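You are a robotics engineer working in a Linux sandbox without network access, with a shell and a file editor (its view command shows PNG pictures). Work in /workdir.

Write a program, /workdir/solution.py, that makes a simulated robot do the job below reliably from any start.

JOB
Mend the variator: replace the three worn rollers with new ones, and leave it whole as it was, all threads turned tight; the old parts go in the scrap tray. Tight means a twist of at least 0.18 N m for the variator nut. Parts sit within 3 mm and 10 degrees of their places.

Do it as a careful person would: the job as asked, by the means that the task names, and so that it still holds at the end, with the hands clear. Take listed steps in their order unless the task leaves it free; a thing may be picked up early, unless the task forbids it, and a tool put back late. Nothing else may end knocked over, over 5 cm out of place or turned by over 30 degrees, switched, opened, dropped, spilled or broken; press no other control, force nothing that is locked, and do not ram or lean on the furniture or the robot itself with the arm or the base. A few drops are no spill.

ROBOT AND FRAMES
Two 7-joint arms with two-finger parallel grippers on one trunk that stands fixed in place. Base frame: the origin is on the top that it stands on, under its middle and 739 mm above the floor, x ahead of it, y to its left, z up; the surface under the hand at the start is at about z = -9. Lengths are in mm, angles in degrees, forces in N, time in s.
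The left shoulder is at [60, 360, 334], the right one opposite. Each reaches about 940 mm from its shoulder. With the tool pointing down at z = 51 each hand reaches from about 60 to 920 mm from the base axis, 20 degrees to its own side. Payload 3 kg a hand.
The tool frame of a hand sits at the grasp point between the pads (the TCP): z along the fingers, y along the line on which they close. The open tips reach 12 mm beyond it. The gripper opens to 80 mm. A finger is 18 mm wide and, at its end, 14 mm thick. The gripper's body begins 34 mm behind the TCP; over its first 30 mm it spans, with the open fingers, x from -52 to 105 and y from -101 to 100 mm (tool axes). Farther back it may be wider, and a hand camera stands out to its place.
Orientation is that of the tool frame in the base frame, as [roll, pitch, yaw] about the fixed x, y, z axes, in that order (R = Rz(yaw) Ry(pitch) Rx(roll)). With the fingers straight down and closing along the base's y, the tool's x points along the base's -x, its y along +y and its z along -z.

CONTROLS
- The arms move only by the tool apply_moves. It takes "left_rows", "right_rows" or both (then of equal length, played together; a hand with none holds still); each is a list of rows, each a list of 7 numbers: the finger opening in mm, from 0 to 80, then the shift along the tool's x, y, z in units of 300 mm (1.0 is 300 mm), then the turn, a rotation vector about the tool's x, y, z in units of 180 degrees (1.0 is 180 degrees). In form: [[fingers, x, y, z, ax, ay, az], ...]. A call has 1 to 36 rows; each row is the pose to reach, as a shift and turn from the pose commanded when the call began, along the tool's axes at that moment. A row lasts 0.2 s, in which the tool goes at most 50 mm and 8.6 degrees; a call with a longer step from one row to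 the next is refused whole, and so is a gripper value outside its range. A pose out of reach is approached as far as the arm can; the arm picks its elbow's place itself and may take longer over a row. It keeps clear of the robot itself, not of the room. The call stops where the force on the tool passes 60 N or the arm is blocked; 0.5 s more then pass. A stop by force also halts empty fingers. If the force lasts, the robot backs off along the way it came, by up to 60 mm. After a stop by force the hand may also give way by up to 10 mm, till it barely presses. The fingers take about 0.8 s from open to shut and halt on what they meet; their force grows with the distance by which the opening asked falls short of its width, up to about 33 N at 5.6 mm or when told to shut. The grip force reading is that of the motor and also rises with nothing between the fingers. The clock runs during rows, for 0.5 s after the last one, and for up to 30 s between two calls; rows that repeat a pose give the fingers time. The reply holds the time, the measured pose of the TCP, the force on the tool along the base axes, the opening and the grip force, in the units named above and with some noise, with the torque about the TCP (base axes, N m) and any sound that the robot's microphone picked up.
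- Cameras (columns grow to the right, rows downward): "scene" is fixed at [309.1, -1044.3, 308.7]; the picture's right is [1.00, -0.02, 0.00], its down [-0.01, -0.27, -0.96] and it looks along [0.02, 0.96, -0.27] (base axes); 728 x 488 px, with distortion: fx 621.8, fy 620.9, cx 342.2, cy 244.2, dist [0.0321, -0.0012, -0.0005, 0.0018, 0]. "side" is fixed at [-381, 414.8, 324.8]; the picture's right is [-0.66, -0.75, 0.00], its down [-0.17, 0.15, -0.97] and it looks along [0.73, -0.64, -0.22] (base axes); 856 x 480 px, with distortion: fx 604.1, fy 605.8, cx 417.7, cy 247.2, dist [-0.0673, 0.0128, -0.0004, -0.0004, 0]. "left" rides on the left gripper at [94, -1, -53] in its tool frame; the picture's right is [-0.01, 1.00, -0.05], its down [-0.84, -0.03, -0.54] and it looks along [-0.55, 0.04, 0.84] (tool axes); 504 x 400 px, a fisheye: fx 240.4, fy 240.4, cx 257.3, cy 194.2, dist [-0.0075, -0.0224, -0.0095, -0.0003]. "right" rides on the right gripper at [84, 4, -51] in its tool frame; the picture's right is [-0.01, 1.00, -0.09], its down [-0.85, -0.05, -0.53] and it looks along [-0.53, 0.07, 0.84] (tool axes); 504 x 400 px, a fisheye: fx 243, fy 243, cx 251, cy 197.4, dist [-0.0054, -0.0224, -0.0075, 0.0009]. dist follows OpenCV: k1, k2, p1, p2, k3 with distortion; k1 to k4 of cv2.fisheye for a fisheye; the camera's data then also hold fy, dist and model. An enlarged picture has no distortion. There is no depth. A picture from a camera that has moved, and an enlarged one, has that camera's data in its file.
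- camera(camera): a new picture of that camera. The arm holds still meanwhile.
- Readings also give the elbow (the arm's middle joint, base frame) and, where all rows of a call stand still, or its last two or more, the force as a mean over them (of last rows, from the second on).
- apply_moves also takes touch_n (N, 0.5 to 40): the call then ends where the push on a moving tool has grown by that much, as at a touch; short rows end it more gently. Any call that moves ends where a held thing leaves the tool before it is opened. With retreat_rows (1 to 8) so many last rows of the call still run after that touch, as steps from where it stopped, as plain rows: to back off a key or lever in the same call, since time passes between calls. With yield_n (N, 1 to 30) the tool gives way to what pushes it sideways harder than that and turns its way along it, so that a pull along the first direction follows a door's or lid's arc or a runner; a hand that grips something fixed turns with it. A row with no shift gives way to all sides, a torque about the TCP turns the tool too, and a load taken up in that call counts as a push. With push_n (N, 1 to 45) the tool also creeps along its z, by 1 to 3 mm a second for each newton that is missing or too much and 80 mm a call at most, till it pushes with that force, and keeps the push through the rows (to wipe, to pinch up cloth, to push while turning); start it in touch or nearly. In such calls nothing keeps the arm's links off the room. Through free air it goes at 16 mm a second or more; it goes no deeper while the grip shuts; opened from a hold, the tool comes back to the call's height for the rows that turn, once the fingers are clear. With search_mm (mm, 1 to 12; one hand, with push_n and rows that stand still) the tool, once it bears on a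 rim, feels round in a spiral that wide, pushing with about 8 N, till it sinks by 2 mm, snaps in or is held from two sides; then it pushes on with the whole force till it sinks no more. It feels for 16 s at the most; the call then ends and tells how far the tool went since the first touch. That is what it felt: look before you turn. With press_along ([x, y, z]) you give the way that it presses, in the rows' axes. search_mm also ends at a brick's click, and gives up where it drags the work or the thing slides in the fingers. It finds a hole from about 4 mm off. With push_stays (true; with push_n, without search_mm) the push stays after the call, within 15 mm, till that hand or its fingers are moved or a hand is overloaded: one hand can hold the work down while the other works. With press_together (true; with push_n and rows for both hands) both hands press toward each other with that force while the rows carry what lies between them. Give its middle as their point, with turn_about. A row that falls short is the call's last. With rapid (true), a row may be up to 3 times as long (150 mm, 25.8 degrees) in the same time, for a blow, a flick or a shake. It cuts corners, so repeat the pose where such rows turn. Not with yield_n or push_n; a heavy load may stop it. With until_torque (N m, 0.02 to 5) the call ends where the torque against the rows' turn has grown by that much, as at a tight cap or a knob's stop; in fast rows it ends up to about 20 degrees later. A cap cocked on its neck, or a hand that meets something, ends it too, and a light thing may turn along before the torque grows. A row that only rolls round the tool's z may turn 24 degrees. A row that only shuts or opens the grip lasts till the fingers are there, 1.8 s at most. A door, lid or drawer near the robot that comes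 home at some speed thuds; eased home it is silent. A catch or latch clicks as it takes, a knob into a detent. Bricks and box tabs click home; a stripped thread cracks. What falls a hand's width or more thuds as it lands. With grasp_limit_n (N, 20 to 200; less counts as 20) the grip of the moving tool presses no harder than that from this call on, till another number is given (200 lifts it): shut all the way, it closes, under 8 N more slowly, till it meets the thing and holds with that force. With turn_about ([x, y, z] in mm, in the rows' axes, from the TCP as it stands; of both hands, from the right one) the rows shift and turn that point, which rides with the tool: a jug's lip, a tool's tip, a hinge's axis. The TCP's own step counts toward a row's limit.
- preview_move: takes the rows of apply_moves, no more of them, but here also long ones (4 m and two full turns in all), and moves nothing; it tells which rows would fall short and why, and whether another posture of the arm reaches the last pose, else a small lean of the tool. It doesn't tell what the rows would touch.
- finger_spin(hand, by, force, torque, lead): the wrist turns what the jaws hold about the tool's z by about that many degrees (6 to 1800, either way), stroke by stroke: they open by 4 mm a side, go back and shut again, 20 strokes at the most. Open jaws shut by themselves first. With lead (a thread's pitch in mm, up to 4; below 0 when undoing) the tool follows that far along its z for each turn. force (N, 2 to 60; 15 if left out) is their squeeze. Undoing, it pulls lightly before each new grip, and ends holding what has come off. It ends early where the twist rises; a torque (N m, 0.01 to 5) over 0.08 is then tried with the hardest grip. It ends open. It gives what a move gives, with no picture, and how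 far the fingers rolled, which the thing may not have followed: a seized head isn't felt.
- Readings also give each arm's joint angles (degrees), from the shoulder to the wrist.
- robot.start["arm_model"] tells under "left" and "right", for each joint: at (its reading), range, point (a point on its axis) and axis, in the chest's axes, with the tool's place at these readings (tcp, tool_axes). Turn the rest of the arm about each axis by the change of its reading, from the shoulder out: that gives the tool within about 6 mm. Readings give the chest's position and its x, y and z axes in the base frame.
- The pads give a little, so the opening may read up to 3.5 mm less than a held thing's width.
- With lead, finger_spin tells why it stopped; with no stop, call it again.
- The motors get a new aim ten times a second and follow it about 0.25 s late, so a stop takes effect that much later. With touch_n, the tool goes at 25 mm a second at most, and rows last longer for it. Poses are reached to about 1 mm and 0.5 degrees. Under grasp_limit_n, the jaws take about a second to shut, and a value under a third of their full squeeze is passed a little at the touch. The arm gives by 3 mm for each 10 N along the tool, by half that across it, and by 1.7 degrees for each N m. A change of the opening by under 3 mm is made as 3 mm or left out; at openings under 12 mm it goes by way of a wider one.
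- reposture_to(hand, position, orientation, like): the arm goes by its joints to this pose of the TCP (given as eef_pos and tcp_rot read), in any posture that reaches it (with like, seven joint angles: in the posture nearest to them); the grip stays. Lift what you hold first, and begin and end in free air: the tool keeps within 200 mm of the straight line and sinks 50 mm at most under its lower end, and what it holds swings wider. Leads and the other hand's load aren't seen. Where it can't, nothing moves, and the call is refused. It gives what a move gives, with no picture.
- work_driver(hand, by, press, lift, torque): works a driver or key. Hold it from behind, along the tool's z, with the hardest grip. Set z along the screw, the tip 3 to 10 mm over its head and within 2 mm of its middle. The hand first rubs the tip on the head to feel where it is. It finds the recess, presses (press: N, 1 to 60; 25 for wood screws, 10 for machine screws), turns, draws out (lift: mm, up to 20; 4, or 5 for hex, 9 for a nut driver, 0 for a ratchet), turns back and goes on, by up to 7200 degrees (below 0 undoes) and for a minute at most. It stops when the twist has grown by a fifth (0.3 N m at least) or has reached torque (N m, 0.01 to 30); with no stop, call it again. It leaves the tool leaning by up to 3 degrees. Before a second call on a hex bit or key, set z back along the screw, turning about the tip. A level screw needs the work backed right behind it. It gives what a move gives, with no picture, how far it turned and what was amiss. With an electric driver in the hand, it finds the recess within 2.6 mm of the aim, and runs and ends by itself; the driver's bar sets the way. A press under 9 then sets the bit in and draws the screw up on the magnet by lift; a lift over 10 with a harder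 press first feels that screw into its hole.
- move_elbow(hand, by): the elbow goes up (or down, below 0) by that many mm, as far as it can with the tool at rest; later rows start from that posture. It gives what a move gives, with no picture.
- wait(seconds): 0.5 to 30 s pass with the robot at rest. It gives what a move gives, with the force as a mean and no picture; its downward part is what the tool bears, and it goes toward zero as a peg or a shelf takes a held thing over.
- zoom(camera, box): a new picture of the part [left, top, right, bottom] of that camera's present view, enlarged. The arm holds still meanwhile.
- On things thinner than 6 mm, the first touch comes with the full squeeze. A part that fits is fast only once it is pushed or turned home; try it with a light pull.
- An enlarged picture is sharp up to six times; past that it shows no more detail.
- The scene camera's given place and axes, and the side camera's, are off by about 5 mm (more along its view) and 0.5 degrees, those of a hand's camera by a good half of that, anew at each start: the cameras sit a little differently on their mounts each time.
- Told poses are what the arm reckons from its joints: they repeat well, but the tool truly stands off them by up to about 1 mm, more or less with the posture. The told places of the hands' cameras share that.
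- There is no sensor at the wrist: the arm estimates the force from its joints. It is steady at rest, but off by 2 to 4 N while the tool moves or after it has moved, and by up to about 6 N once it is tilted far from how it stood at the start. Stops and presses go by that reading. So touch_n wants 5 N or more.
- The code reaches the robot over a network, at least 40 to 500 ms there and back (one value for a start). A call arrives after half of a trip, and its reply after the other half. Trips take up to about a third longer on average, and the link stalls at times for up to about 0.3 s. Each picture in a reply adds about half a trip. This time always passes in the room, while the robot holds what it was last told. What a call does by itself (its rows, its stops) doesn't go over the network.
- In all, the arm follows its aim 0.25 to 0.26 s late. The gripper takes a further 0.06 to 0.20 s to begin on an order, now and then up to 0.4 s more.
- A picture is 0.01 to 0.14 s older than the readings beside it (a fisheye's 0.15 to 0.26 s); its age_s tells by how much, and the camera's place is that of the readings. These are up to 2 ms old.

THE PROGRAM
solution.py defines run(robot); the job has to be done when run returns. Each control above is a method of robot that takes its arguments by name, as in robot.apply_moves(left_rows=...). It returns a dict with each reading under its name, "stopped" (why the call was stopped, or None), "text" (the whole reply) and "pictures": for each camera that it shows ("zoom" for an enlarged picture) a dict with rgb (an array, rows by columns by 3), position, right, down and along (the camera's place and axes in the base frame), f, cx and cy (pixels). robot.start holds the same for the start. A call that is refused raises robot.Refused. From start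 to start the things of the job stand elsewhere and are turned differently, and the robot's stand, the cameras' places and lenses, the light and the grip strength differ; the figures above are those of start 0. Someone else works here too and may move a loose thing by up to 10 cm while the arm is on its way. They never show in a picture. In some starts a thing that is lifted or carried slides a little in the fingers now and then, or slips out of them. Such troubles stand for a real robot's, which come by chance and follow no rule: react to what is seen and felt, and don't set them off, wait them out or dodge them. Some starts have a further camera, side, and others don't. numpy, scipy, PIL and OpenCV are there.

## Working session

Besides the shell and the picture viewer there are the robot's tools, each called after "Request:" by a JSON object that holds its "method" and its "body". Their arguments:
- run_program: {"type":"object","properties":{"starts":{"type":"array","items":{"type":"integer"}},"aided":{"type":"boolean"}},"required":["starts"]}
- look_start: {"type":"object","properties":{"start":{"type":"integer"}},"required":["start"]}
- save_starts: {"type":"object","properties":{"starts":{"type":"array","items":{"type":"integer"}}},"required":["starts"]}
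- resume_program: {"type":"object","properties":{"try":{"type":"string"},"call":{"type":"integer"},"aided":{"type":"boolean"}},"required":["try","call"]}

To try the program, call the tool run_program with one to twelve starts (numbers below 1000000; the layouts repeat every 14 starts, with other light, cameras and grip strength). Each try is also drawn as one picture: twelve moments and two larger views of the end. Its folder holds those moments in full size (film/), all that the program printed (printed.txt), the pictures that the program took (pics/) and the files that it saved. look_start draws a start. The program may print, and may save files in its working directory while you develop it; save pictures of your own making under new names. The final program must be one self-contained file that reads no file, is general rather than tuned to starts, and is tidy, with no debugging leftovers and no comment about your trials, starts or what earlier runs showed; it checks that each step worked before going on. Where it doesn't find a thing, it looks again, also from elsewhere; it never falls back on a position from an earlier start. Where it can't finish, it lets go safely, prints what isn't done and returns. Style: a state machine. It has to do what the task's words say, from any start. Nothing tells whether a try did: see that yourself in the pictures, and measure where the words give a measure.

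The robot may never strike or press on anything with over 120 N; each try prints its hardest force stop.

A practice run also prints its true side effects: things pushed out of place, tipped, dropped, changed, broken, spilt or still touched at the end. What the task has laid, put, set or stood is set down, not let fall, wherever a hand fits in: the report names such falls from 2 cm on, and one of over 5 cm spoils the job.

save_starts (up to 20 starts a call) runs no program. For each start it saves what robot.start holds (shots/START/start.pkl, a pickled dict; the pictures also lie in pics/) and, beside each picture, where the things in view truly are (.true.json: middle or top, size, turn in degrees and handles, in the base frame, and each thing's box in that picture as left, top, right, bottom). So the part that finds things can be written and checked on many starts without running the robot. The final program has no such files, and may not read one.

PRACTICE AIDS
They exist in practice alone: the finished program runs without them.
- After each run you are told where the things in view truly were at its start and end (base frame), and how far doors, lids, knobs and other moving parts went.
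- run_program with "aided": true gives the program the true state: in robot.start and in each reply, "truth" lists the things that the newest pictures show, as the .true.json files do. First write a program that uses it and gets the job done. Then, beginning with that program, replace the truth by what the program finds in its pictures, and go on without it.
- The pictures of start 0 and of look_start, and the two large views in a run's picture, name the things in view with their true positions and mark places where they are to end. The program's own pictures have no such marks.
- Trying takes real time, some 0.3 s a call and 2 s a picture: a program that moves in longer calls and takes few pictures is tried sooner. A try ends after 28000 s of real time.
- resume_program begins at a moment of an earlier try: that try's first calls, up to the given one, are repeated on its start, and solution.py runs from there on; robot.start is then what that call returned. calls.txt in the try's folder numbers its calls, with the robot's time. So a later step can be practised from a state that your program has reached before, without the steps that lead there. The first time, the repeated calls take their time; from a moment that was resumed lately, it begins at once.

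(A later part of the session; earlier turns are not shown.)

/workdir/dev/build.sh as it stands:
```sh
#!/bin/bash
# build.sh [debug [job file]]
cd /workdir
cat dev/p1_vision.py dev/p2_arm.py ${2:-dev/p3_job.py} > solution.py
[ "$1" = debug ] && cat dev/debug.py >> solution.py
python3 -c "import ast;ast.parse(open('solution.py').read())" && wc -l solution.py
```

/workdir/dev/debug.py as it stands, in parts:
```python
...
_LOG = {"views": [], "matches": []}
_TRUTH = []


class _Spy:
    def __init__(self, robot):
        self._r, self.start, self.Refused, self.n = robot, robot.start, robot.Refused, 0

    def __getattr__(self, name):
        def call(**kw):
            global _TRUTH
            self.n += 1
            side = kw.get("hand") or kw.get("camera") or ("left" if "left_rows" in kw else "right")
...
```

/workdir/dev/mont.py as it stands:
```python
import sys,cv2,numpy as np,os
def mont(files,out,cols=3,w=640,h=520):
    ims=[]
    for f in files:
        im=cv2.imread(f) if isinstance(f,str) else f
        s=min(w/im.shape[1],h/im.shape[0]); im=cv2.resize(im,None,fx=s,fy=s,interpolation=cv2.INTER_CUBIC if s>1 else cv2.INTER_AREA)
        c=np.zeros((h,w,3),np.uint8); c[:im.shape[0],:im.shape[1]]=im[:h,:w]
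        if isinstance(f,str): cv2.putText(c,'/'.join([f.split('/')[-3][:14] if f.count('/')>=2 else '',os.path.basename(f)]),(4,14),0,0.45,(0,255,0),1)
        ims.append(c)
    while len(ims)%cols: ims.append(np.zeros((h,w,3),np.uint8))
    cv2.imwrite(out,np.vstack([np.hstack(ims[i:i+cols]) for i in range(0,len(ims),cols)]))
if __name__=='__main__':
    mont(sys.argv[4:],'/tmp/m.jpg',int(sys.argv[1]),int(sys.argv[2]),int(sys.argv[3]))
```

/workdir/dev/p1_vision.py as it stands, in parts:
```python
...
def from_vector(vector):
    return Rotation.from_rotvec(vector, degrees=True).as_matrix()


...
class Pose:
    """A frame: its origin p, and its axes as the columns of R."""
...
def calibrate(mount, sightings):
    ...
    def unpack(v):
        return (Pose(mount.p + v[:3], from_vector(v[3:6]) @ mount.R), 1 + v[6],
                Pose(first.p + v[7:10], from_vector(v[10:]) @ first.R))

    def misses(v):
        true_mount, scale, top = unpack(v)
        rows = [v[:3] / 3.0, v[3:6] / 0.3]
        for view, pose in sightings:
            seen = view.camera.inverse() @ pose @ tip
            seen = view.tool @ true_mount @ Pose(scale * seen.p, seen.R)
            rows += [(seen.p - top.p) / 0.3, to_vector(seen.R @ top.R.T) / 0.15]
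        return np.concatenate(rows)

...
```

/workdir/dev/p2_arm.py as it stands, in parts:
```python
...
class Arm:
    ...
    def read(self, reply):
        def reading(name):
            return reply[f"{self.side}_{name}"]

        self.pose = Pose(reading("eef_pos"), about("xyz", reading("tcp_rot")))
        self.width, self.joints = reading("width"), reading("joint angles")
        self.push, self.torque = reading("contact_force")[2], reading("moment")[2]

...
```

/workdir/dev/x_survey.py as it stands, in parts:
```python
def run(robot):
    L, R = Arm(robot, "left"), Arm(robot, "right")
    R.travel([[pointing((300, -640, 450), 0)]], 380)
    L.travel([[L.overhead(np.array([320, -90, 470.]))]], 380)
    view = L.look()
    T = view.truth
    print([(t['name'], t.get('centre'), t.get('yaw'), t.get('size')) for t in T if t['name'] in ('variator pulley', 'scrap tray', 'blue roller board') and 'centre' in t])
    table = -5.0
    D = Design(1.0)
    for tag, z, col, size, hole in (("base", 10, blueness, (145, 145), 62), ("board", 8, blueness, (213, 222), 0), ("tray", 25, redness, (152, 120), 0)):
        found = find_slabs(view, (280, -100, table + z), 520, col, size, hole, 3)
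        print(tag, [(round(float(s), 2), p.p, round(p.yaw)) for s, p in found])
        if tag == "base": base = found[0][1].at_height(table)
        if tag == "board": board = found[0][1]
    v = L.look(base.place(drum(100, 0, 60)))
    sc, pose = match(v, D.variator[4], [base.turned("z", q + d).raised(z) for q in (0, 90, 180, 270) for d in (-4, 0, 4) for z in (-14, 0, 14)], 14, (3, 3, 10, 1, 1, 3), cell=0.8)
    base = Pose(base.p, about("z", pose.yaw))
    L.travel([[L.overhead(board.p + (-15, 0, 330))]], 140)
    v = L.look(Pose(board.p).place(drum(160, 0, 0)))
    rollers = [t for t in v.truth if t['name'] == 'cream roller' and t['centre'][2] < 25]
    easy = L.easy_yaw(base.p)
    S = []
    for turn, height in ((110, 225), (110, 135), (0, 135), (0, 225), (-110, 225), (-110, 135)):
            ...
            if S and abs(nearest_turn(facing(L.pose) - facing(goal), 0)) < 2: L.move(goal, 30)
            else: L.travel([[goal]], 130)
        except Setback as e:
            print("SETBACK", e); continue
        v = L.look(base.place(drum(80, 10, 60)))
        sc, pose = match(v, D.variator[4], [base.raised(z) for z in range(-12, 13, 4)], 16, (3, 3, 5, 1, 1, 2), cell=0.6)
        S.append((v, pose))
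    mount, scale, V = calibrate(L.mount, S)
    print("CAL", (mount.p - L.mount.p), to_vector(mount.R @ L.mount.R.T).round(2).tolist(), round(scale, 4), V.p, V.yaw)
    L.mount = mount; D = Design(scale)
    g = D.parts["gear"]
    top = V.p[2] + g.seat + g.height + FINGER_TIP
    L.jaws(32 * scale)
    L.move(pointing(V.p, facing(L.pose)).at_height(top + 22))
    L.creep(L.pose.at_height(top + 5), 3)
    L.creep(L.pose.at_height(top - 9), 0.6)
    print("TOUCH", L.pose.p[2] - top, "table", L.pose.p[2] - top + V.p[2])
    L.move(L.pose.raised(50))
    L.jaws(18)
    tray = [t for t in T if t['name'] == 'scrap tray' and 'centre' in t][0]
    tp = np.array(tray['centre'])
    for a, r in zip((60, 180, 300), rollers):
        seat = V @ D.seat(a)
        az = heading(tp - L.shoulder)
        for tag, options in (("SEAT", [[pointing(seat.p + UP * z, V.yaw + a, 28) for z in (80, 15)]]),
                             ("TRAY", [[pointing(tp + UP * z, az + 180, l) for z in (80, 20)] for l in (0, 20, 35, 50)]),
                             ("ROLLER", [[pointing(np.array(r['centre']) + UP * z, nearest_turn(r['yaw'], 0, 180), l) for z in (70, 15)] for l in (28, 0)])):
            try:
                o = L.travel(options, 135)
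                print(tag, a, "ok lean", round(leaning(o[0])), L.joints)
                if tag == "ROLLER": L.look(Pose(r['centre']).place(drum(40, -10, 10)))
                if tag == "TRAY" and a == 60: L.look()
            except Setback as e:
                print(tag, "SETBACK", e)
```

```bash
cd /workdir; head -24 runs/010_start2/printed.txt | cut -c1-230; echo; head -22 runs/010_start11/printed.txt | cut -c1-230; python3 dev/mont.py 4 500 450 $(ls runs/010_start2/pics/0[0-9][1-9]*.png runs/010_start2/pics/010*.png 2>/dev/null| sort | head -4) $(ls runs/010_start11/pics/0[0-9][1-9]*.png runs/010_start11/pics/010*.png 2>/dev/null | sort| head -4)
```

```text
  #2 r apply13 t3.5 [ 299.9 -639.9  449.9] y0.0 l0.0 w80.0 F[-0.9 -0.3  0.1] Mz-0.07 J[-30, -36, -15, 134, -9, 81, -40]   
  #4 l apply20 t8.6 [369.3 -91.8 374.6] y-0.2 l32.9 w80.0 F[ 4.2 -0.2  1.1] Mz-0.04 J[41, 12, 6, 96, 22, 95, 45]   
[('variator pulley', [303.0, -273.0, 37.0], -140.0, [140.0, 140.0, 89.0]), ('blue roller board', [329.0, 47.0, 2.0], -83.0, [206.0, 215.0, 19.0])]
base [(0.66, array([ 305. , -272.5,    5. ]), 39), (0.17, array([ 577.5, -397.5,    5. ]), 51), (0.17, array([ 232.5, -182.5,    5. ]), 39)]
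board [(0.8, array([327.5,  45. ,   3. ]), 96), (0.73, array([482.5, 307.5,   3. ]), 114), (0.38, array([342.5, -30. ,   3. ]), 102)]
tray [(0.6, array([ 380. , -482.5,   20. ]), 90), (0.27, array([ 377.5, -557.5,   20. ]), 90), (0.22, array([ 555., -550.,   20.]), 135)]
  #6 v1 m0 run<run score 0.73 at [ 304.9 -270.8  -23.7] off [-0.1  1.7 -4.7] yaw -140.1 tilt 0.4 (0.2s)
  #8 l apply20 t17.9 [360.6  42.8 236.9] y0.1 l33.1 w80.0 F[2.1 0.2 1.5] Mz0.0 J[39, 3, -1, 128, 21, 76, 28]   
  #11 l apply20 t23.2 [ 305.9 -272.3  219.7] y-3.8 l-0.1 w80.0 F[ 3.2 -1.5  1.1] Mz0.06 J[58, 29, 12, 95, -7, 57, 69]   
  #12 v3 m1 run<run score 0.86 at [ 313.3 -273.2  -24.9] off [ 8.3 -0.7 -7.9] yaw -140.1 tilt 0.3 (0.2s)
  #13 l apply4 t25.3 [ 305.2 -272.5  129.6] y-3.8 l-0.1 w80.0 F[ 1.5 -2.2 -0.3] Mz0.09 J[60, 37, 10, 97, -8, 47, 70]   
  #14 v4 m2 run<run score 0.77 at [ 312.7 -273.2  -20.4] off [ 7.7 -0.7 -3.4] yaw -140.1 tilt 0.0 (0.2s)
  #16 l apply19 t30.6 [ 304.8 -272.7  130.5] y-113.6 l-0.3 w80.0 F[ 1.9 -1.9 -0.6] Mz-0.02 J[44, 41, 30, 96, -24, 50, -30]   
  #17 v5 m3 run<run score 0.81 at [ 301.3 -283.6  -20.9] off [ -3.7 -11.1  -3.9] yaw -140.1 tilt 0.3 (0.2s)
  #18 l apply4 t32.7 [ 304.7 -272.9  220.2] y-114.1 l0.3 w80.0 F[ 1.5 -1.9 -0.3] Mz0.03 J[42, 33, 33, 94, -20, 59, -33]   
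  #19 v6 m4 run<run score 0.84 at [ 302.  -283.3  -24.9] off [ -3.  -10.8  -7.9] yaw -140.0 tilt 0.4 (0.2s)
  #21 l apply19 t38.1 [ 305.7 -271.8  219.3] y136.1 l0.3 w80.0 F[ 1.1 -1.3  0.3] Mz-0.03 J[28, 40, 50, 94, -34, 63, -136]   
  #22 v7 m5 run<run score 0.87 at [ 296.  -270.2  -24.9] off [-9.   2.3 -7.9] yaw -140.0 tilt 0.4 (0.2s)
  #23 l apply4 t40.2 [ 304.1 -272.4  129.7] y136.1 l-0.2 w80.0 F[-0.3 -2.1  3. ] Mz-0.11 J[32, 48, 45, 95, -39, 55, -133]   
  #24 v8 m6 run<run score 0.83 at [ 295.5 -269.8  -20.7] off [-9.5  2.7 -3.7] yaw -140.0 tilt 0.4 (0.2s)
CAL [ 4.6 -1.2 -0.5] [0.18, -0.05, 0.02] 0.955 [ 303.6 -274.2  -10.9] -140.08136927329292
  #25 l apply2 t42.6 [ 304.3 -272.4  130. ] y136.1 l-0.2 w30.4 F[-0.3 -2.1  3.1] Mz-0.12 J[32, 48, 45, 95, -39, 55, -133]   
  #26 l apply4 t44.2 [ 303.2 -274.1   96.2] y136.1 l-0.2 w30.4 F[ 4.6 -1.9  0.6] Mz0.07 J[33, 51, 43, 94, -41, 53, -132]   
  #27 l apply6 t46.1 [ 303.3 -274.4   79.1] y136.1 l-0.2 w30.4 F[ 0.7 -1.7  3. ] Mz0.05 J[34, 52, 42, 93, -42, 51, -131] {'touch_n': 7.0}  

  #2 r apply16 t4.4 [ 299.7 -640.   450.3] y-0.1 l-0.0 w80.0 F[-2.3  0.4  1.7] Mz-0.14 J[-15, -40, -26, 134, -16, 83, -33]   
  #4 l apply19 t9.6 [361.2 -88.5 377.9] y-0.1 l33.0 w80.0 F[-0.7  0.6 -0.3] Mz-0.01 J[34, 11, 14, 98, 22, 94, 46]   
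[('variator pulley', [160.0, -135.0, 40.0], -87.0, [141.0, 141.0, 90.0])]
base [(0.7, array([ 155., -135.,    5.]), 0), (0.18, array([ 270. , -132.5,    5. ]), 0), (0.16, array([ 160. , -247.5,    5. ]), 0)]
board [(0.85, array([297.5, 165. ,   3. ]), 96), (0.41, array([307.5,  90. ,   3. ]), 99), (0.4, array([372.5, 172.5,   3. ]), 96)]
tray [(0.68, array([ 357.5, -357.5,   20. ]), 90), (0.42, array([ 360. , -282.5,   20. ]), 90), (0.25, array([ 355. , -432.5,   20. ]), 90)]
  #6 v1 m0 run<run score 0.89 at [ 155.  -135.4  -15.4] off [ 0.  -0.4  3.6] yaw -86.8 tilt 0.2 (0.2s)
  #8 l apply20 t19.8 [324.4 165.7 242.6] y0.2 l26.3 w80.0 F[ 0.2  1.6 -0.7] Mz0.13 J[34, -17, -5, 149, 12, 71, 24]   
  #9 l apply3 t21.3 [324.  166.5 241.1] y-0.0 l33.0 w80.0 F[ 1.1  1.  -0.2] Mz0.1 J[34, -13, -6, 146, 14, 77, 22]   
  #12 l apply20 t27.5 [ 154.3 -134.7  219.5] y-14.2 l0.0 w80.0 F[ 1.1  0.3 -0.4] Mz0.08 J[51, 2, 28, 135, -1, 44, 66]   
  #13 l apply2 t28.8 [ 155.5 -135.4  219.3] y-14.2 l0.0 w80.0 F[ 1.   0.6 -0.9] Mz0.08 J[51, 2, 28, 135, -1, 44, 66]   
  #14 v3 m1 run<run score 0.85 at [ 161.6 -134.    -8.7] off [6.6 1.  8.3] yaw -86.9 tilt 0.4 (0.2s)
  #15 l apply4 t31.4 [ 154.5 -134.4  130.3] y-14.2 l0.0 w80.0 F[0.3 0.4 0.3] Mz0.08 J[52, 14, 26, 137, -12, 32, 73]   
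  #16 v4 m2 run<run score 0.78 at [ 161.  -133.8   -4.8] off [ 6.   1.2 12.2] yaw -86.8 tilt 0.2 (0.2s)
  #18 l apply20 t37.5 [ 183.4 -135.   129.6] y-124.0 l0.1 w80.0 F[-0.2  0.  -0.4] Mz0.09 J[34, 18, 41, 135, -22, 33, -32]   
  #19 l apply3 t39.1 [ 155.3 -135.6  130.3] y-124.0 l-0.3 w80.0 F[ 0.7 -0.8 -0.2] Mz0.05 J[35, 17, 42, 136, -21, 33, -30]   
  #20 v5 m3 run<run score 0.77 at [ 161.3 -136.2   -4.9] off [ 6.3 -1.2 12.1] yaw -86.9 tilt 0.3 (0.2s)
  #21 l apply4 t41.6 [ 154.6 -134.8  220. ] y-124.0 l-0.1 w80.0 F[-0.3  0.6 -0.4] Mz-0.05 J[28, 2, 51, 135, -2, 44, -43]   
  #22 v6 m4 run<run score 0.83 at [ 160.8 -136.6   -8.6] off [ 5.8 -1.6  8.4] yaw -86.9 tilt 0.4 (0.2s)
  #24 l apply20 t47.8 [ 183.  -134.7  220.4] y125.9 l0.2 w80.0 F[ 0.8 -0.4 -1.4] Mz0.03 J[16, 5, 60, 134, -7, 44, -153]   
  #25 l apply3 t49.3 [ 155.4 -134.9  219.9] y126.0 l0.2 w80.0 F[ 1.2  0.  -0.1] Mz-0.01 J[18, 3, 62, 135, -4, 44, -152]   
  #26 v7 m5 run<run score 0.84 at [ 158.9 -135.1   -8.7] off [ 3.9 -0.1  8.3] yaw -86.9 tilt 0.3 (0.2s)
```

View /tmp/m.jpg

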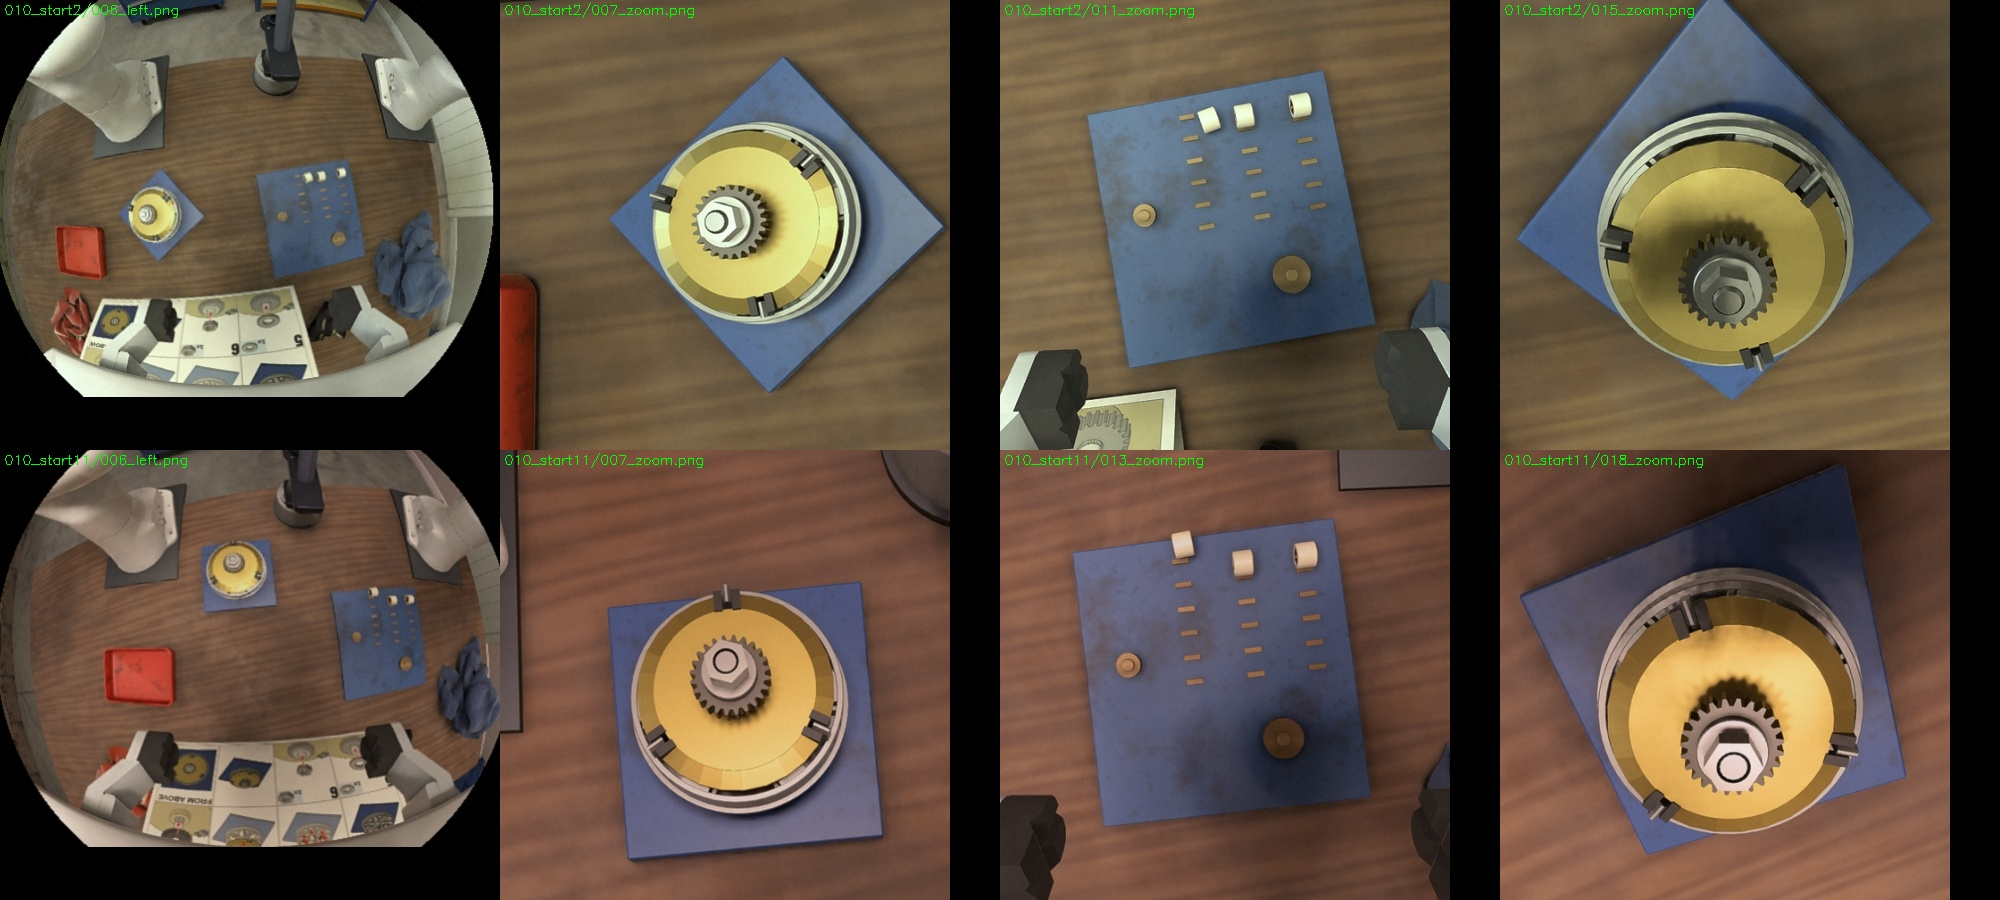

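```bash
cd /workdir && python3 - <<'EOF'
import re
p='dev/p1_vision.py'; s=open(p).read()
s=s.replace('''        return (Pose(mount.p + v[:3], from_vector(v[3:6]) @ mount.R), 1 + v[6],''','''        return (mount @ Pose(v[:3], from_vector(v[3:6])), 1 + v[6],''')
s=s.replace('''rows = [v[:3] / 3.0, v[3:6] / 0.3]''','''rows = [v[:3] / (1.5, 1.5, 8.0), v[3:6] / 0.3]''')
open(p,'w').write(s)
p='dev/debug.py'; s=open(p).read()
s=s.replace('''_TRUTH = []

''','''_TRUTH = []
_FILE = open("log.txt", "w", buffering=1)
_print = print


def print(*a):
    _print(*a, file=_FILE)
    if not str(a[0]).startswith(" "):
        _print(*a)

''',1)
open(p,'w').write(s)
p='dev/x_survey.py'; s=open(p).read()
s=s.replace("T = view.truth","T = view.truth + robot.start['truth']")
s=s.replace("print([(t","print(' ',[(t").replace("print(tag, [","print(' ',tag, [").replace('print("CAL"','print(" CAL"').replace('print("TOUCH"','print(" TOUCH"').replace('print(tag, a, "ok','print(" ",tag, a, "ok')
s=s.replace('''        if tag == "board": board = found[0][1]''','''        if tag == "board": board = found[0][1]
        if tag == "tray": tp = found[0][1].p - (0, 0, 10)''')
s=s.replace('''    tray = [t for t in T if t['name'] == 'scrap tray' and 'centre' in t][0]
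    tp = np.array(tray['centre'])
''','')
open(p,'w').write(s)
EOF
dev/build.sh debug dev/x_survey.py
```

```text
796 solution.py
```

Request:
{"method": "run_program", "body": {"starts": [2,6,7,10,11,12], "aided": true}}

```text
start 2: the program ran to its end; ended at 125 s after 93 calls; force stops 0; side effects: none; picture: runs/011_start2/film.png
truly, at the start (base frame, mm): variator pulley middle [303.0, -273.0, 37.0], turned -140.0 degrees; cream roller middle [280.0, -293.0, 36.0], turned -140.0 degrees; cream roller middle [247.0, 66.0, 10.0], turned -173.0 degrees; cream roller middle [249.0, 37.0, 10.0], turned -163.0 degrees; cream roller middle [242.0, 112.0, 10.0], turned -173.0 degrees; ramp plate middle [303.0, -273.0, 50.0], turned -140.0 degrees; starter gear middle [303.0, -273.0, 62.0], turned -140.0 degrees; thick washer middle [303.0, -273.0, 69.0], turned -140.0 degrees; variator nut middle [303.0, -273.0, 75.0], turned -140.0 degrees; worn roller middle [309.0, -304.0, 36.0], turned -80.0 degrees; scrap tray top [380.0, -498.0, -4.0], turned -93.0 degrees; variator leaflet middle [586.0, -221.0, 134.0], turned -86.0 degrees; black rag middle [564.0, 69.0, 10.0], its own corners [[620.0, 109.0, 5.0], [574.0, 100.0, -7.0], [599.0, 75.0, 17.0], [611.0, 60.0, -7.0]], 23% lying open; scrap tray middle [380.0, -498.0, 9.0], turned -93.0 degrees; red towel middle [595.0, -585.0, 13.0], its own corners [[608.0, -586.0, -6.0], [491.0, -529.0, -4.0], [561.0, -654.0, -3.0], [665.0, -597.0, -7.0]], 20% lying open; blue roller board middle [329.0, 47.0, 2.0], turned -83.0 degrees
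truly, at the end (base frame, mm): variator pulley middle [303.0, -273.0, 37.0], turned -140.0 degrees; cream roller middle [280.0, -293.0, 36.0], turned -140.0 degrees; cream roller middle [247.0, 66.0, 10.0], turned -173.0 degrees; cream roller middle [249.0, 37.0, 10.0], turned -163.0 degrees; cream roller middle [242.0, 112.0, 10.0], turned -173.0 degrees; ramp plate middle [303.0, -273.0, 50.0], turned -140.0 degrees; starter gear middle [303.0, -273.0, 62.0], turned -140.0 degrees; thick washer middle [303.0, -273.0, 69.0], turned -140.0 degrees; variator nut middle [303.0, -273.0, 75.0], turned -140.0 degrees; worn roller middle [309.0, -304.0, 36.0], turned -80.0 degrees; scrap tray top [380.0, -498.0, -4.0], turned -93.0 degrees; blue roller board middle [329.0, 47.0, 2.0], turned -83.0 degrees; blue work t-shirt middle [490.0, 302.0, 36.0], its own corners (two of the hem, then the upper outer ends) [[479.0, 396.0, -4.0], [508.0, 293.0, -6.0], [359.0, 379.0, 5.0], [547.0, 372.0, -6.0]], the middle of its top edge [461.0, 191.0, -3.0], 12% lying open; black rag middle [564.0, 69.0, 10.0], its own corners [[620.0, 109.0, 5.0], [574.0, 100.0, -7.0], [599.0, 75.0, 17.0], [611.0, 60.0, -7.0]], 23% lying open
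SEAT SETBACK the left arm does not reach [ 309. -304.  118.]
TRAY SETBACK the left arm does not reach [ 380. -482.   90.]
TRAY SETBACK the left arm does not reach [ 380. -482.   90.]
SEAT SETBACK the left arm does not reach [ 275. -264.  118.]
TRAY SETBACK the left arm does not reach [ 380. -482.   90.]

start 6: the program ran to its end; ended at 136 s after 88 calls; force stops 0; side effects: none; picture: runs/011_start6/film.png
truly, at the start (base frame, mm): variator pulley middle [221.0, -147.0, 38.0], turned -124.0 degrees; cream roller middle [203.0, -174.0, 36.0], turned -124.0 degrees; cream roller middle [231.0, 233.0, 10.0], turned -160.0 degrees; cream roller middle [243.0, 273.0, 10.0], turned -177.0 degrees; cream roller middle [254.0, 162.0, 10.0], turned 176.0 degrees; ramp plate middle [221.0, -147.0, 51.0], turned -124.0 degrees; starter gear middle [221.0, -147.0, 64.0], turned -124.0 degrees; thick washer middle [221.0, -147.0, 70.0], turned -124.0 degrees; variator nut middle [221.0, -147.0, 80.0], turned 135.0 degrees; worn roller middle [235.0, -176.0, 36.0], turned -64.0 degrees; scrap tray top [386.0, -321.0, -5.0], turned -85.0 degrees; scrap tray middle [386.0, -321.0, 9.0], turned -85.0 degrees; red towel middle [607.0, -418.0, 12.0], its own corners [[620.0, -418.0, -8.0], [499.0, -371.0, -5.0], [579.0, -489.0, -4.0], [678.0, -425.0, -8.0]], 20% lying open; variator leaflet middle [616.0, -42.0, 128.0], turned -89.0 degrees; black rag middle [522.0, 231.0, 8.0], its own corners [[575.0, 275.0, 4.0], [529.0, 262.0, -8.0], [556.0, 240.0, 16.0], [569.0, 226.0, -8.0]], 23% lying open; blue roller board middle [334.0, 199.0, 1.0], turned -84.0 degrees
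truly, at the end (base frame, mm): variator pulley middle [221.0, -147.0, 38.0], turned -124.0 degrees; cream roller middle [203.0, -174.0, 36.0], turned -124.0 degrees; cream roller middle [231.0, 233.0, 10.0], turned -160.0 degrees; cream roller middle [253.0, -149.0, 36.0], turned -4.0 degrees; cream roller middle [243.0, 273.0, 10.0], turned -177.0 degrees; cream roller middle [254.0, 162.0, 10.0], turned 176.0 degrees; ramp plate middle [221.0, -147.0, 51.0], turned -124.0 degrees; starter gear middle [221.0, -147.0, 64.0], turned -123.0 degrees; thick washer middle [221.0, -147.0, 70.0], turned -123.0 degrees; variator nut middle [221.0, -147.0, 80.0], turned 135.0 degrees; worn roller middle [235.0, -176.0, 36.0], turned -64.0 degrees; scrap tray top [386.0, -321.0, -5.0], turned -85.0 degrees; blue roller board middle [334.0, 199.0, 1.0], turned -84.0 degrees; black rag middle [522.0, 231.0, 8.0], its own corners [[575.0, 275.0, 4.0], [529.0, 262.0, -8.0], [556.0, 240.0, 16.0], [569.0, 226.0, -8.0]], 23% lying open; blue work t-shirt middle [429.0, 457.0, 35.0], its own corners (two of the hem, then the upper outer ends) [[411.0, 550.0, -5.0], [448.0, 449.0, -7.0], [292.0, 523.0, 3.0], [480.0, 532.0, -7.0]], the middle of its top edge [410.0, 344.0, -4.0], 12% lying open; variator leaflet middle [616.0, -42.0, 128.0], turned -89.0 degrees

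start 7: the program crashed; ended at 43 s after 29 calls; force stops 0; side effects: none; picture: runs/011_start7/film.png
truly, at the start (base frame, mm): variator pulley middle [217.0, -245.0, 40.0], turned -72.0 degrees; cream roller middle [200.0, 210.0, 13.0], turned -175.0 degrees; cream roller middle [210.0, 148.0, 13.0], turned 177.0 degrees; cream roller middle [208.0, 117.0, 13.0], turned -174.0 degrees; ramp plate middle [217.0, -245.0, 52.0], turned -72.0 degrees; starter gear middle [217.0, -245.0, 65.0], turned -72.0 degrees; thick washer middle [217.0, -245.0, 71.0], turned -72.0 degrees; variator nut middle [217.0, -245.0, 78.0], turned -72.0 degrees; scrap tray top [404.0, -445.0, -1.0], turned -87.0 degrees; variator leaflet middle [606.0, -99.0, 136.0], turned -85.0 degrees; scrap tray middle [404.0, -445.0, 13.0], turned -87.0 degrees; black rag middle [510.0, 200.0, 12.0], its own corners [[558.0, 250.0, 7.0], [515.0, 232.0, -4.0], [544.0, 213.0, 19.0], [558.0, 200.0, -4.0]], 23% lying open; red towel middle [666.0, -436.0, 15.0], its own corners [[679.0, -435.0, -4.0], [553.0, -401.0, -2.0], [645.0, -510.0, -1.0], [737.0, -435.0, -4.0]], 20% lying open; blue roller board middle [286.0, 143.0, 4.0], turned -85.0 degrees
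truly, at the end (base frame, mm): variator pulley middle [217.0, -245.0, 40.0], turned -72.0 degrees; cream roller middle [200.0, 210.0, 13.0], turned -175.0 degrees; cream roller middle [210.0, 148.0, 13.0], turned 177.0 degrees; cream roller middle [208.0, 117.0, 13.0], turned -174.0 degrees; ramp plate middle [217.0, -245.0, 52.0], turned -72.0 degrees; starter gear middle [217.0, -245.0, 65.0], turned -72.0 degrees; thick washer middle [217.0, -245.0, 71.0], turned -72.0 degrees; variator nut middle [217.0, -245.0, 78.0], turned -72.0 degrees; scrap tray top [404.0, -445.0, -1.0], turned -87.0 degrees; scrap tray middle [404.0, -445.0, 13.0], turned -87.0 degrees; variator leaflet middle [606.0, -99.0, 136.0], turned -85.0 degrees; blue roller board middle [286.0, 143.0, 4.0], turned -85.0 degrees
SETBACK the left arm does not reach [ 220. -248.  220.]
Traceback (most recent call last):
  File "solution.py", line 794, in run
    _run(_Spy(robot))
    ~~~~^^^^^^^^^^^^^
  File "solution.py", line 699, in run
    L.move(pointing(V.p, facing(L.pose)).at_height(top + 22))
    ~~~~~~^^^^^^^^^^^^^^^^^^^^^^^^^^^^^^^^^^^^^^^^^^^^^^^^^^^
  File "solution.py", line 572, in move
    self.follow([goal], step)
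    ~~~~~~~~~~~^^^^^^^^^^^^^^
  File "solution.py", line 569, in follow
    raise Setback(f"the {self.side} arm was held up")
<run_path>.Setback: the left arm was held up

start 10: the program ran to its end; ended at 144 s after 101 calls; force stops 0; side effects: none; picture: runs/011_start10/film.png
truly, at the start (base frame, mm): variator pulley middle [354.0, -174.0, 42.0], turned -92.0 degrees; cream roller middle [148.0, 78.0, 16.0], turned -168.0 degrees; cream roller middle [113.0, 121.0, 16.0], turned -155.0 degrees; cream roller middle [161.0, 33.0, 16.0], turned -164.0 degrees; ramp plate middle [354.0, -174.0, 55.0], turned -92.0 degrees; starter gear middle [354.0, -174.0, 67.0], turned -92.0 degrees; thick washer middle [354.0, -174.0, 74.0], turned -92.0 degrees; variator nut middle [354.0, -174.0, 84.0], turned -149.0 degrees; scrap tray top [390.0, -431.0, 2.0], turned -55.0 degrees; variator leaflet middle [624.0, -130.0, 135.0], turned -75.0 degrees; black rag middle [467.0, 138.0, 15.0], its own corners [[513.0, 189.0, 10.0], [470.0, 171.0, -2.0], [500.0, 152.0, 22.0], [515.0, 139.0, -2.0]], 23% lying open; scrap tray middle [390.0, -431.0, 17.0], turned -55.0 degrees; red towel middle [639.0, -493.0, 18.0], its own corners [[653.0, -491.0, -1.0], [526.0, -461.0, 1.0], [621.0, -567.0, 2.0], [711.0, -490.0, -1.0]], 20% lying open; blue roller board middle [232.0, 73.0, 7.0], turned -74.0 degrees; blue work t-shirt middle [344.0, 350.0, 42.0], its own corners (two of the hem, then the upper outer ends) [[314.0, 439.0, 1.0], [364.0, 345.0, -1.0], [200.0, 397.0, 10.0], [385.0, 431.0, -1.0]], the middle of its top edge [340.0, 235.0, 3.0], 12% lying open
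truly, at the end (base frame, mm): variator pulley middle [354.0, -174.0, 42.0], turned -92.0 degrees; cream roller middle [148.0, 78.0, 16.0], turned -168.0 degrees; cream roller middle [113.0, 121.0, 16.0], turned -155.0 degrees; cream roller middle [161.0, 33.0, 16.0], turned -164.0 degrees; ramp plate middle [354.0, -174.0, 55.0], turned -92.0 degrees; starter gear middle [354.0, -175.0, 67.0], turned -92.0 degrees; thick washer middle [354.0, -175.0, 74.0], turned -92.0 degrees; variator nut middle [354.0, -174.0, 84.0], turned -149.0 degrees; scrap tray top [390.0, -431.0, 2.0], turned -55.0 degrees; blue roller board middle [232.0, 73.0, 7.0], turned -74.0 degrees; black rag middle [467.0, 138.0, 15.0], its own corners [[513.0, 189.0, 10.0], [470.0, 171.0, -2.0], [500.0, 152.0, 22.0], [515.0, 139.0, -2.0]], 23% lying open; blue work t-shirt middle [344.0, 350.0, 42.0], its own corners (two of the hem, then the upper outer ends) [[314.0, 439.0, 1.0], [364.0, 345.0, -1.0], [200.0, 397.0, 10.0], [385.0, 431.0, -1.0]], the middle of its top edge [340.0, 235.0, 3.0], 12% lying open
TRAY SETBACK the left arm does not reach [ 398. -438.   90.]
ROLLER SETBACK the left arm does not reach [113. 121.  86.]

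start 11: the program ran to its end; ended at 161 s after 94 calls; force stops 0; side effects: none; picture: runs/011_start11/film.png
truly, at the start (base frame, mm): variator pulley middle [160.0, -135.0, 40.0], turned -87.0 degrees; cream roller middle [212.0, 229.0, 13.0], turned -175.0 degrees; cream roller middle [216.0, 182.0, 13.0], turned -175.0 degrees; cream roller middle [201.0, 138.0, 13.0], turned -170.0 degrees; ramp plate middle [160.0, -135.0, 53.0], turned -87.0 degrees; starter gear middle [160.0, -135.0, 65.0], turned -87.0 degrees; thick washer middle [160.0, -135.0, 72.0], turned -87.0 degrees; variator nut middle [160.0, -135.0, 81.0], turned 43.0 degrees; scrap tray top [355.0, -344.0, -1.0], turned -91.0 degrees; variator leaflet middle [589.0, -73.0, 132.0], turned -88.0 degrees; scrap tray middle [355.0, -344.0, 12.0], turned -91.0 degrees; black rag middle [543.0, 209.0, 12.0], its own corners [[595.0, 254.0, 7.0], [550.0, 240.0, -5.0], [577.0, 218.0, 19.0], [591.0, 204.0, -5.0]], 23% lying open; red towel middle [639.0, -439.0, 15.0], its own corners [[652.0, -439.0, -4.0], [530.0, -393.0, -2.0], [611.0, -510.0, -1.0], [710.0, -444.0, -4.0]], 20% lying open
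truly, at the end (base frame, mm): variator pulley middle [160.0, -135.0, 40.0], turned -87.0 degrees; cream roller middle [212.0, 229.0, 13.0], turned -175.0 degrees; cream roller middle [216.0, 182.0, 13.0], turned -175.0 degrees; cream roller middle [201.0, 138.0, 13.0], turned -170.0 degrees; ramp plate middle [160.0, -135.0, 53.0], turned -87.0 degrees; starter gear middle [160.0, -135.0, 65.0], turned -87.0 degrees; thick washer middle [160.0, -135.0, 72.0], turned -87.0 degrees; variator nut middle [160.0, -135.0, 81.0], turned 43.0 degrees; worn roller middle [188.0, -149.0, 38.0], turned -27.0 degrees; scrap tray top [355.0, -344.0, -1.0], turned -91.0 degrees; blue roller board middle [298.0, 162.0, 4.0], turned -85.0 degrees; black rag middle [543.0, 209.0, 12.0], its own corners [[595.0, 254.0, 7.0], [550.0, 240.0, -5.0], [577.0, 218.0, 19.0], [591.0, 204.0, -5.0]], 23% lying open; blue work t-shirt middle [447.0, 434.0, 39.0], its own corners (two of the hem, then the upper outer ends) [[427.0, 525.0, -2.0], [466.0, 426.0, -4.0], [309.0, 497.0, 7.0], [497.0, 509.0, -4.0]], the middle of its top edge [429.0, 320.0, 0.0], 12% lying open; variator leaflet middle [589.0, -73.0, 132.0], turned -88.0 degrees
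SEAT SETBACK the left arm does not reach [ 135. -152.  119.]

start 12: the program ran to its end; ended at 120 s after 86 calls; force stops 0; side effects: none; picture: runs/011_start12/film.png
truly, at the start (base frame, mm): variator pulley middle [280.0, -88.0, 42.0], turned -117.0 degrees; cream roller middle [240.0, 260.0, 16.0], turned 166.0 degrees; cream roller middle [229.0, 215.0, 16.0], turned -10.0 degrees; cream roller middle [251.0, 305.0, 16.0], turned 166.0 degrees; ramp plate middle [280.0, -88.0, 55.0], turned -117.0 degrees; starter gear middle [280.0, -88.0, 67.0], turned -117.0 degrees; thick washer middle [280.0, -88.0, 74.0], turned -117.0 degrees; variator nut middle [280.0, -88.0, 83.0], turned 170.0 degrees; scrap tray top [324.0, -326.0, 2.0], turned -64.0 degrees; variator leaflet middle [603.0, -18.0, 122.0], turned -94.0 degrees; black rag middle [544.0, 287.0, 15.0], its own corners [[600.0, 326.0, 10.0], [554.0, 317.0, -1.0], [579.0, 293.0, 22.0], [590.0, 277.0, -1.0]], 23% lying open; red towel middle [568.0, -367.0, 18.0], its own corners [[581.0, -369.0, -1.0], [465.0, -310.0, 1.0], [533.0, -436.0, 2.0], [638.0, -381.0, -1.0]], 20% lying open; blue roller board middle [310.0, 214.0, 7.0], turned -104.0 degrees; scrap tray middle [324.0, -326.0, 15.0], turned -64.0 degrees
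truly, at the end (base frame, mm): variator pulley middle [280.0, -88.0, 42.0], turned -117.0 degrees; cream roller middle [266.0, -116.0, 41.0], turned -117.0 degrees; cream roller middle [296.0, -114.0, 41.0], turned -57.0 degrees; cream roller middle [240.0, 260.0, 16.0], turned 166.0 degrees; cream roller middle [229.0, 215.0, 16.0], turned -10.0 degrees; cream roller middle [251.0, 305.0, 16.0], turned 166.0 degrees; ramp plate middle [280.0, -89.0, 55.0], turned -117.0 degrees; starter gear middle [280.0, -89.0, 67.0], turned -117.0 degrees; thick washer middle [280.0, -89.0, 74.0], turned -117.0 degrees; variator nut middle [280.0, -88.0, 83.0], turned 170.0 degrees; scrap tray top [324.0, -326.0, 2.0], turned -64.0 degrees; blue roller board middle [310.0, 214.0, 7.0], turned -104.0 degrees; black rag middle [544.0, 287.0, 15.0], its own corners [[600.0, 326.0, 10.0], [554.0, 317.0, -1.0], [579.0, 293.0, 22.0], [590.0, 277.0, -1.0]], 23% lying open; blue work t-shirt middle [472.0, 521.0, 42.0], its own corners (two of the hem, then the upper outer ends) [[463.0, 614.0, 1.0], [491.0, 511.0, 0.0], [342.0, 599.0, 10.0], [531.0, 590.0, -1.0]], the middle of its top edge [442.0, 410.0, 3.0], 12% lying open
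```

```bash
cd /workdir; grep -h "CAL\|TOUCH" runs/011_*/log.txt; for s in 2; do echo == $s; grep -n "preview\|SEAT\|TRAY\|ROLLER\|repos\|SETBACK" runs/011_start$s/log.txt | sed 's/left hand would fall short: //; s/posture reaches the last pose from here//; s/posture of the arm reaches the last pose//; s/(1 is at the shoulder)//; s/degrees//' | cut -c1-190 | head -48; done
```

```text
 CAL [ 1.5 -2.2 -2. ] [-0.13, 0.28, 0.09] 0.9489 [ 354.6 -174.3    4.1] -92.36095171684998
 TOUCH -4.626846959630711 table -0.5260004266891087
 CAL [-3.9 -1.4  5.8] [-0.06, 0.27, 0.05] 0.9614 [ 160.1 -135.1   -3.7] -86.94401507627587
 TOUCH 0.3713725800225234 table -3.371464915532286
 CAL [-2.  -0.3  2.5] [0.05, 0.34, 0.01] 0.9464 [279.8 -88.3   1. ] -116.85697259684503
 TOUCH -1.335722504539703 table -0.34036466084415906
 CAL [ 4.6 -1.  -7.2] [0.22, -0.1, 0.09] 0.9541 [ 303.6 -274.3   -3.8] -140.119519319177
 TOUCH -1.6745849368301577 table -5.522033695552238
 CAL [ 1.2  0.1 -1.5] [0.13, 0.07, -0.01] 0.9881 [ 220.2 -146.8   -1. ] -123.52954229295274
 TOUCH -6.17123807117342 table -7.201352596343142
 CAL [ 2.7 -1.6 -3.5] [-0.17, 0.21, 0.09] 0.9542 [ 216.7 -245.2    2.1] -71.73186541168583
== 2
29:  #31 preview: row 7, 8 (row 7: the arm is stretched; short by 14.0 mm and 1.0 ; no clear ; it does with the tool turned by [-18.0, -22.0, -10.0] degrees about the base ax
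31:  #33 reposture_to REFUSED it found no way there; nothing moved
32:SEAT SETBACK the left arm does not reach [ 309. -304.  118.]
33:  #34 preview: row 3, 4, 5, 6 (row 3: the arm is stretched; short by 98.0 mm and 11.0 ; no clear )
34:  #35 preview: row 3, 4, 5, 6 (row 3: the arm is stretched; short by 98.0 mm and 11.0 ; no clear )
35:  #36 preview: row 3, 4, 6 (row 3: the arm is stretched; short by 98.0 mm and 11.0 ; no clear )
36:  #37 preview: row 3, 4, 6 (row 3: the arm is stretched; short by 98.0 mm and 11.0 ; no clear )
38:  #39 reposture_to REFUSED it found no way there; nothing moved
39:  #40 reposture_to REFUSED it found no way there; nothing moved
40:  #41 l repos0 t61.3 [ 379.7 -482.   194.6] y110.7 l34.9 w18.4 F[-0.3  0.1 -2. ] Mz0.03 J[62, 68, 16, 44, -20, 34, -173] {'position': [380.0, -482.5, 195.0], 'orientation': [180.0, -34.99
41:  #42 preview: row 1, 2 (row 1: the arm is stretched; short by 6.0 mm and 0.0 ; no clear )
42:  #43 l repos0 t63.1 [ 380.  -482.1  194.8] y110.9 l50.2 w18.4 F[ 0.3 -0.3 -3.1] Mz-0.05 J[55, 67, 22, 56, -48, 12, -152] {'position': [380.0, -482.5, 195.0], 'orientation': [180.0, -50.0
43:  #44 preview: row 2 (row 2: the arm is stretched; short by 24.0 mm and 0.0 ; no clear )
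44:TRAY SETBACK the left arm does not reach [ 380. -482.   90.]
45:  #45 preview: row 2, 3, 6, 7, 8, 9, 10 (row 2: the arm is stretched; short by 1.0 mm and 31.0 ; another )
46:  #46 preview: row 2, 3, 6, 7, 8 (row 2: the arm is stretched; short by 1.0 mm and 31.0 ; another )
48:  #48 l repos0 t70.4 [247.   66.  195.2] y7.1 l27.9 w18.4 F[ 1.7 -1.1  0.7] Mz0.06 J[31, -12, 17, 153, 30, 60, 34] {'position': [247.0, 66.0, 195.0], 'orientation': [179.99999999999997, -
50:  ROLLER 60 ok lean 28 [32.0, 8.3, 17.9, 153.2, 33.0, 40.2, 27.8]
53:  SEAT 180 ok lean 28 [25.6, 44.1, 40.3, 104.4, 1.4, 35.8, 95.3]
54:  #55 preview: row 6, 7, 8, 9, 10 (row 6: the arm is stretched; short by 47.0 mm and 305.0 ; no clear )
55:  #56 preview: row 6, 7, 8, 9, 10 (row 6: the arm is stretched; short by 47.0 mm and 305.0 ; no clear )
56:  #57 preview: row 6, 7, 8, 9, 10 (row 6: the arm is stretched; short by 47.0 mm and 305.0 ; no clear )
57:  #58 preview: row 6, 7, 8, 10 (row 6: the arm is stretched; short by 47.0 mm and 305.0 ; no clear )
59:  #60 reposture_to REFUSED it found no way there; nothing moved
60:  #61 reposture_to REFUSED it found no way there; nothing moved
61:  #62 l repos0 t90.1 [ 379.7 -482.6  195. ] y110.9 l35.0 w18.4 F[ 2.5 -1.2 -0.8] Mz-0.18 J[57, 71, 28, 43, -35, 37, -168] {'position': [380.0, -482.5, 195.0], 'orientation': [180.0, -34.9
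62:  #63 preview: row 2 (row 2: the arm is stretched; short by 60.0 mm and 0.0 ; no clear )
63:  #64 l repos0 t91.9 [ 380.1 -482.6  195. ] y110.7 l50.1 w18.4 F[-0.1 -0.1 -0.1] Mz-0.06 J[54, 68, 24, 55, -50, 13, -152] {'position': [380.0, -482.5, 195.0], 'orientation': [180.0, -50.0
64:  #65 preview: row 2 (row 2: the arm is stretched; short by 24.0 mm and 0.0 ; no clear )
65:TRAY SETBACK the left arm does not reach [ 380. -482.   90.]
66:  #66 preview: row 2, 3, 6, 7, 8, 9, 10 (row 2: the arm is stretched; short by 1.0 mm and 31.0 ; another )
67:  #67 preview: row 2, 3, 6, 7, 8 (row 2: the arm is stretched; short by 1.0 mm and 31.0 ; another )
69:  #69 l repos0 t99.4 [249.2  37.2 195.4] y17.2 l28.0 w18.4 F[ 1.4 -2.4  0.1] Mz-0.39 J[37, -10, 14, 152, 35, 55, 42] {'position': [249.0, 37.0, 195.0], 'orientation': [-180.0, -28.0, -163
71:  ROLLER 180 ok lean 28 [37.3, 9.8, 15.1, 151.2, 40.7, 37.4, 32.9]
72:  #73 preview: row 6, 7, 8, 9 (row 6: the arm would meet the other arm; short by 20.0 mm and 81.0 ; another )
74:  #75 reposture_to REFUSED it found no way there; nothing moved
75:SEAT SETBACK the left arm does not reach [ 275. -264.  118.]
76:  #76 preview: row 6, 7, 8, 9, 10 (row 6: the arm would meet the other arm; short by 29.0 mm and 83.0 ; no clear )
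77:  #77 preview: row 6, 7, 8, 9, 10 (row 6: the arm would meet the other arm; short by 29.0 mm and 83.0 ; no clear )
78:  #78 preview: row 6, 7, 8, 9, 10 (row 6: the arm would meet the other arm; short by 29.0 mm and 83.0 ; no clear )
79:  #79 preview: row 6, 7, 8, 9, 10 (row 6: the arm would meet the other arm; short by 29.0 mm and 83.0 ; no clear )
81:  #81 reposture_to REFUSED it found no way there; nothing moved
82:  #82 reposture_to REFUSED it found no way there; nothing moved
83:  #83 l repos0 t113.5 [ 379.3 -482.5  194.2] y110.7 l35.0 w18.4 F[ 1.7  0.4 -0.8] Mz-0.14 J[58, 70, 26, 43, -33, 36, -169] {'position': [380.0, -482.5, 195.0], 'orientation': [180.0, -34.
84:  #84 preview: row 2 (row 2: the arm is stretched; short by 60.0 mm and 0.0 ; no clear )
85:  #85 l repos0 t115.2 [ 380.3 -482.   195.5] y110.9 l50.0 w18.4 F[ 2.6 -0.1 -3. ] Mz-0.37 J[54, 67, 24, 56, -50, 13, -151] {'position': [380.0, -482.5, 195.0], 'orientation': [180.0, -50.
86:  #86 preview: row 2 (row 2: the arm is stretched; short by 26.0 mm and 0.0 ; no clear )
87:TRAY SETBACK the left arm does not reach [ 380. -482.   90.]
```

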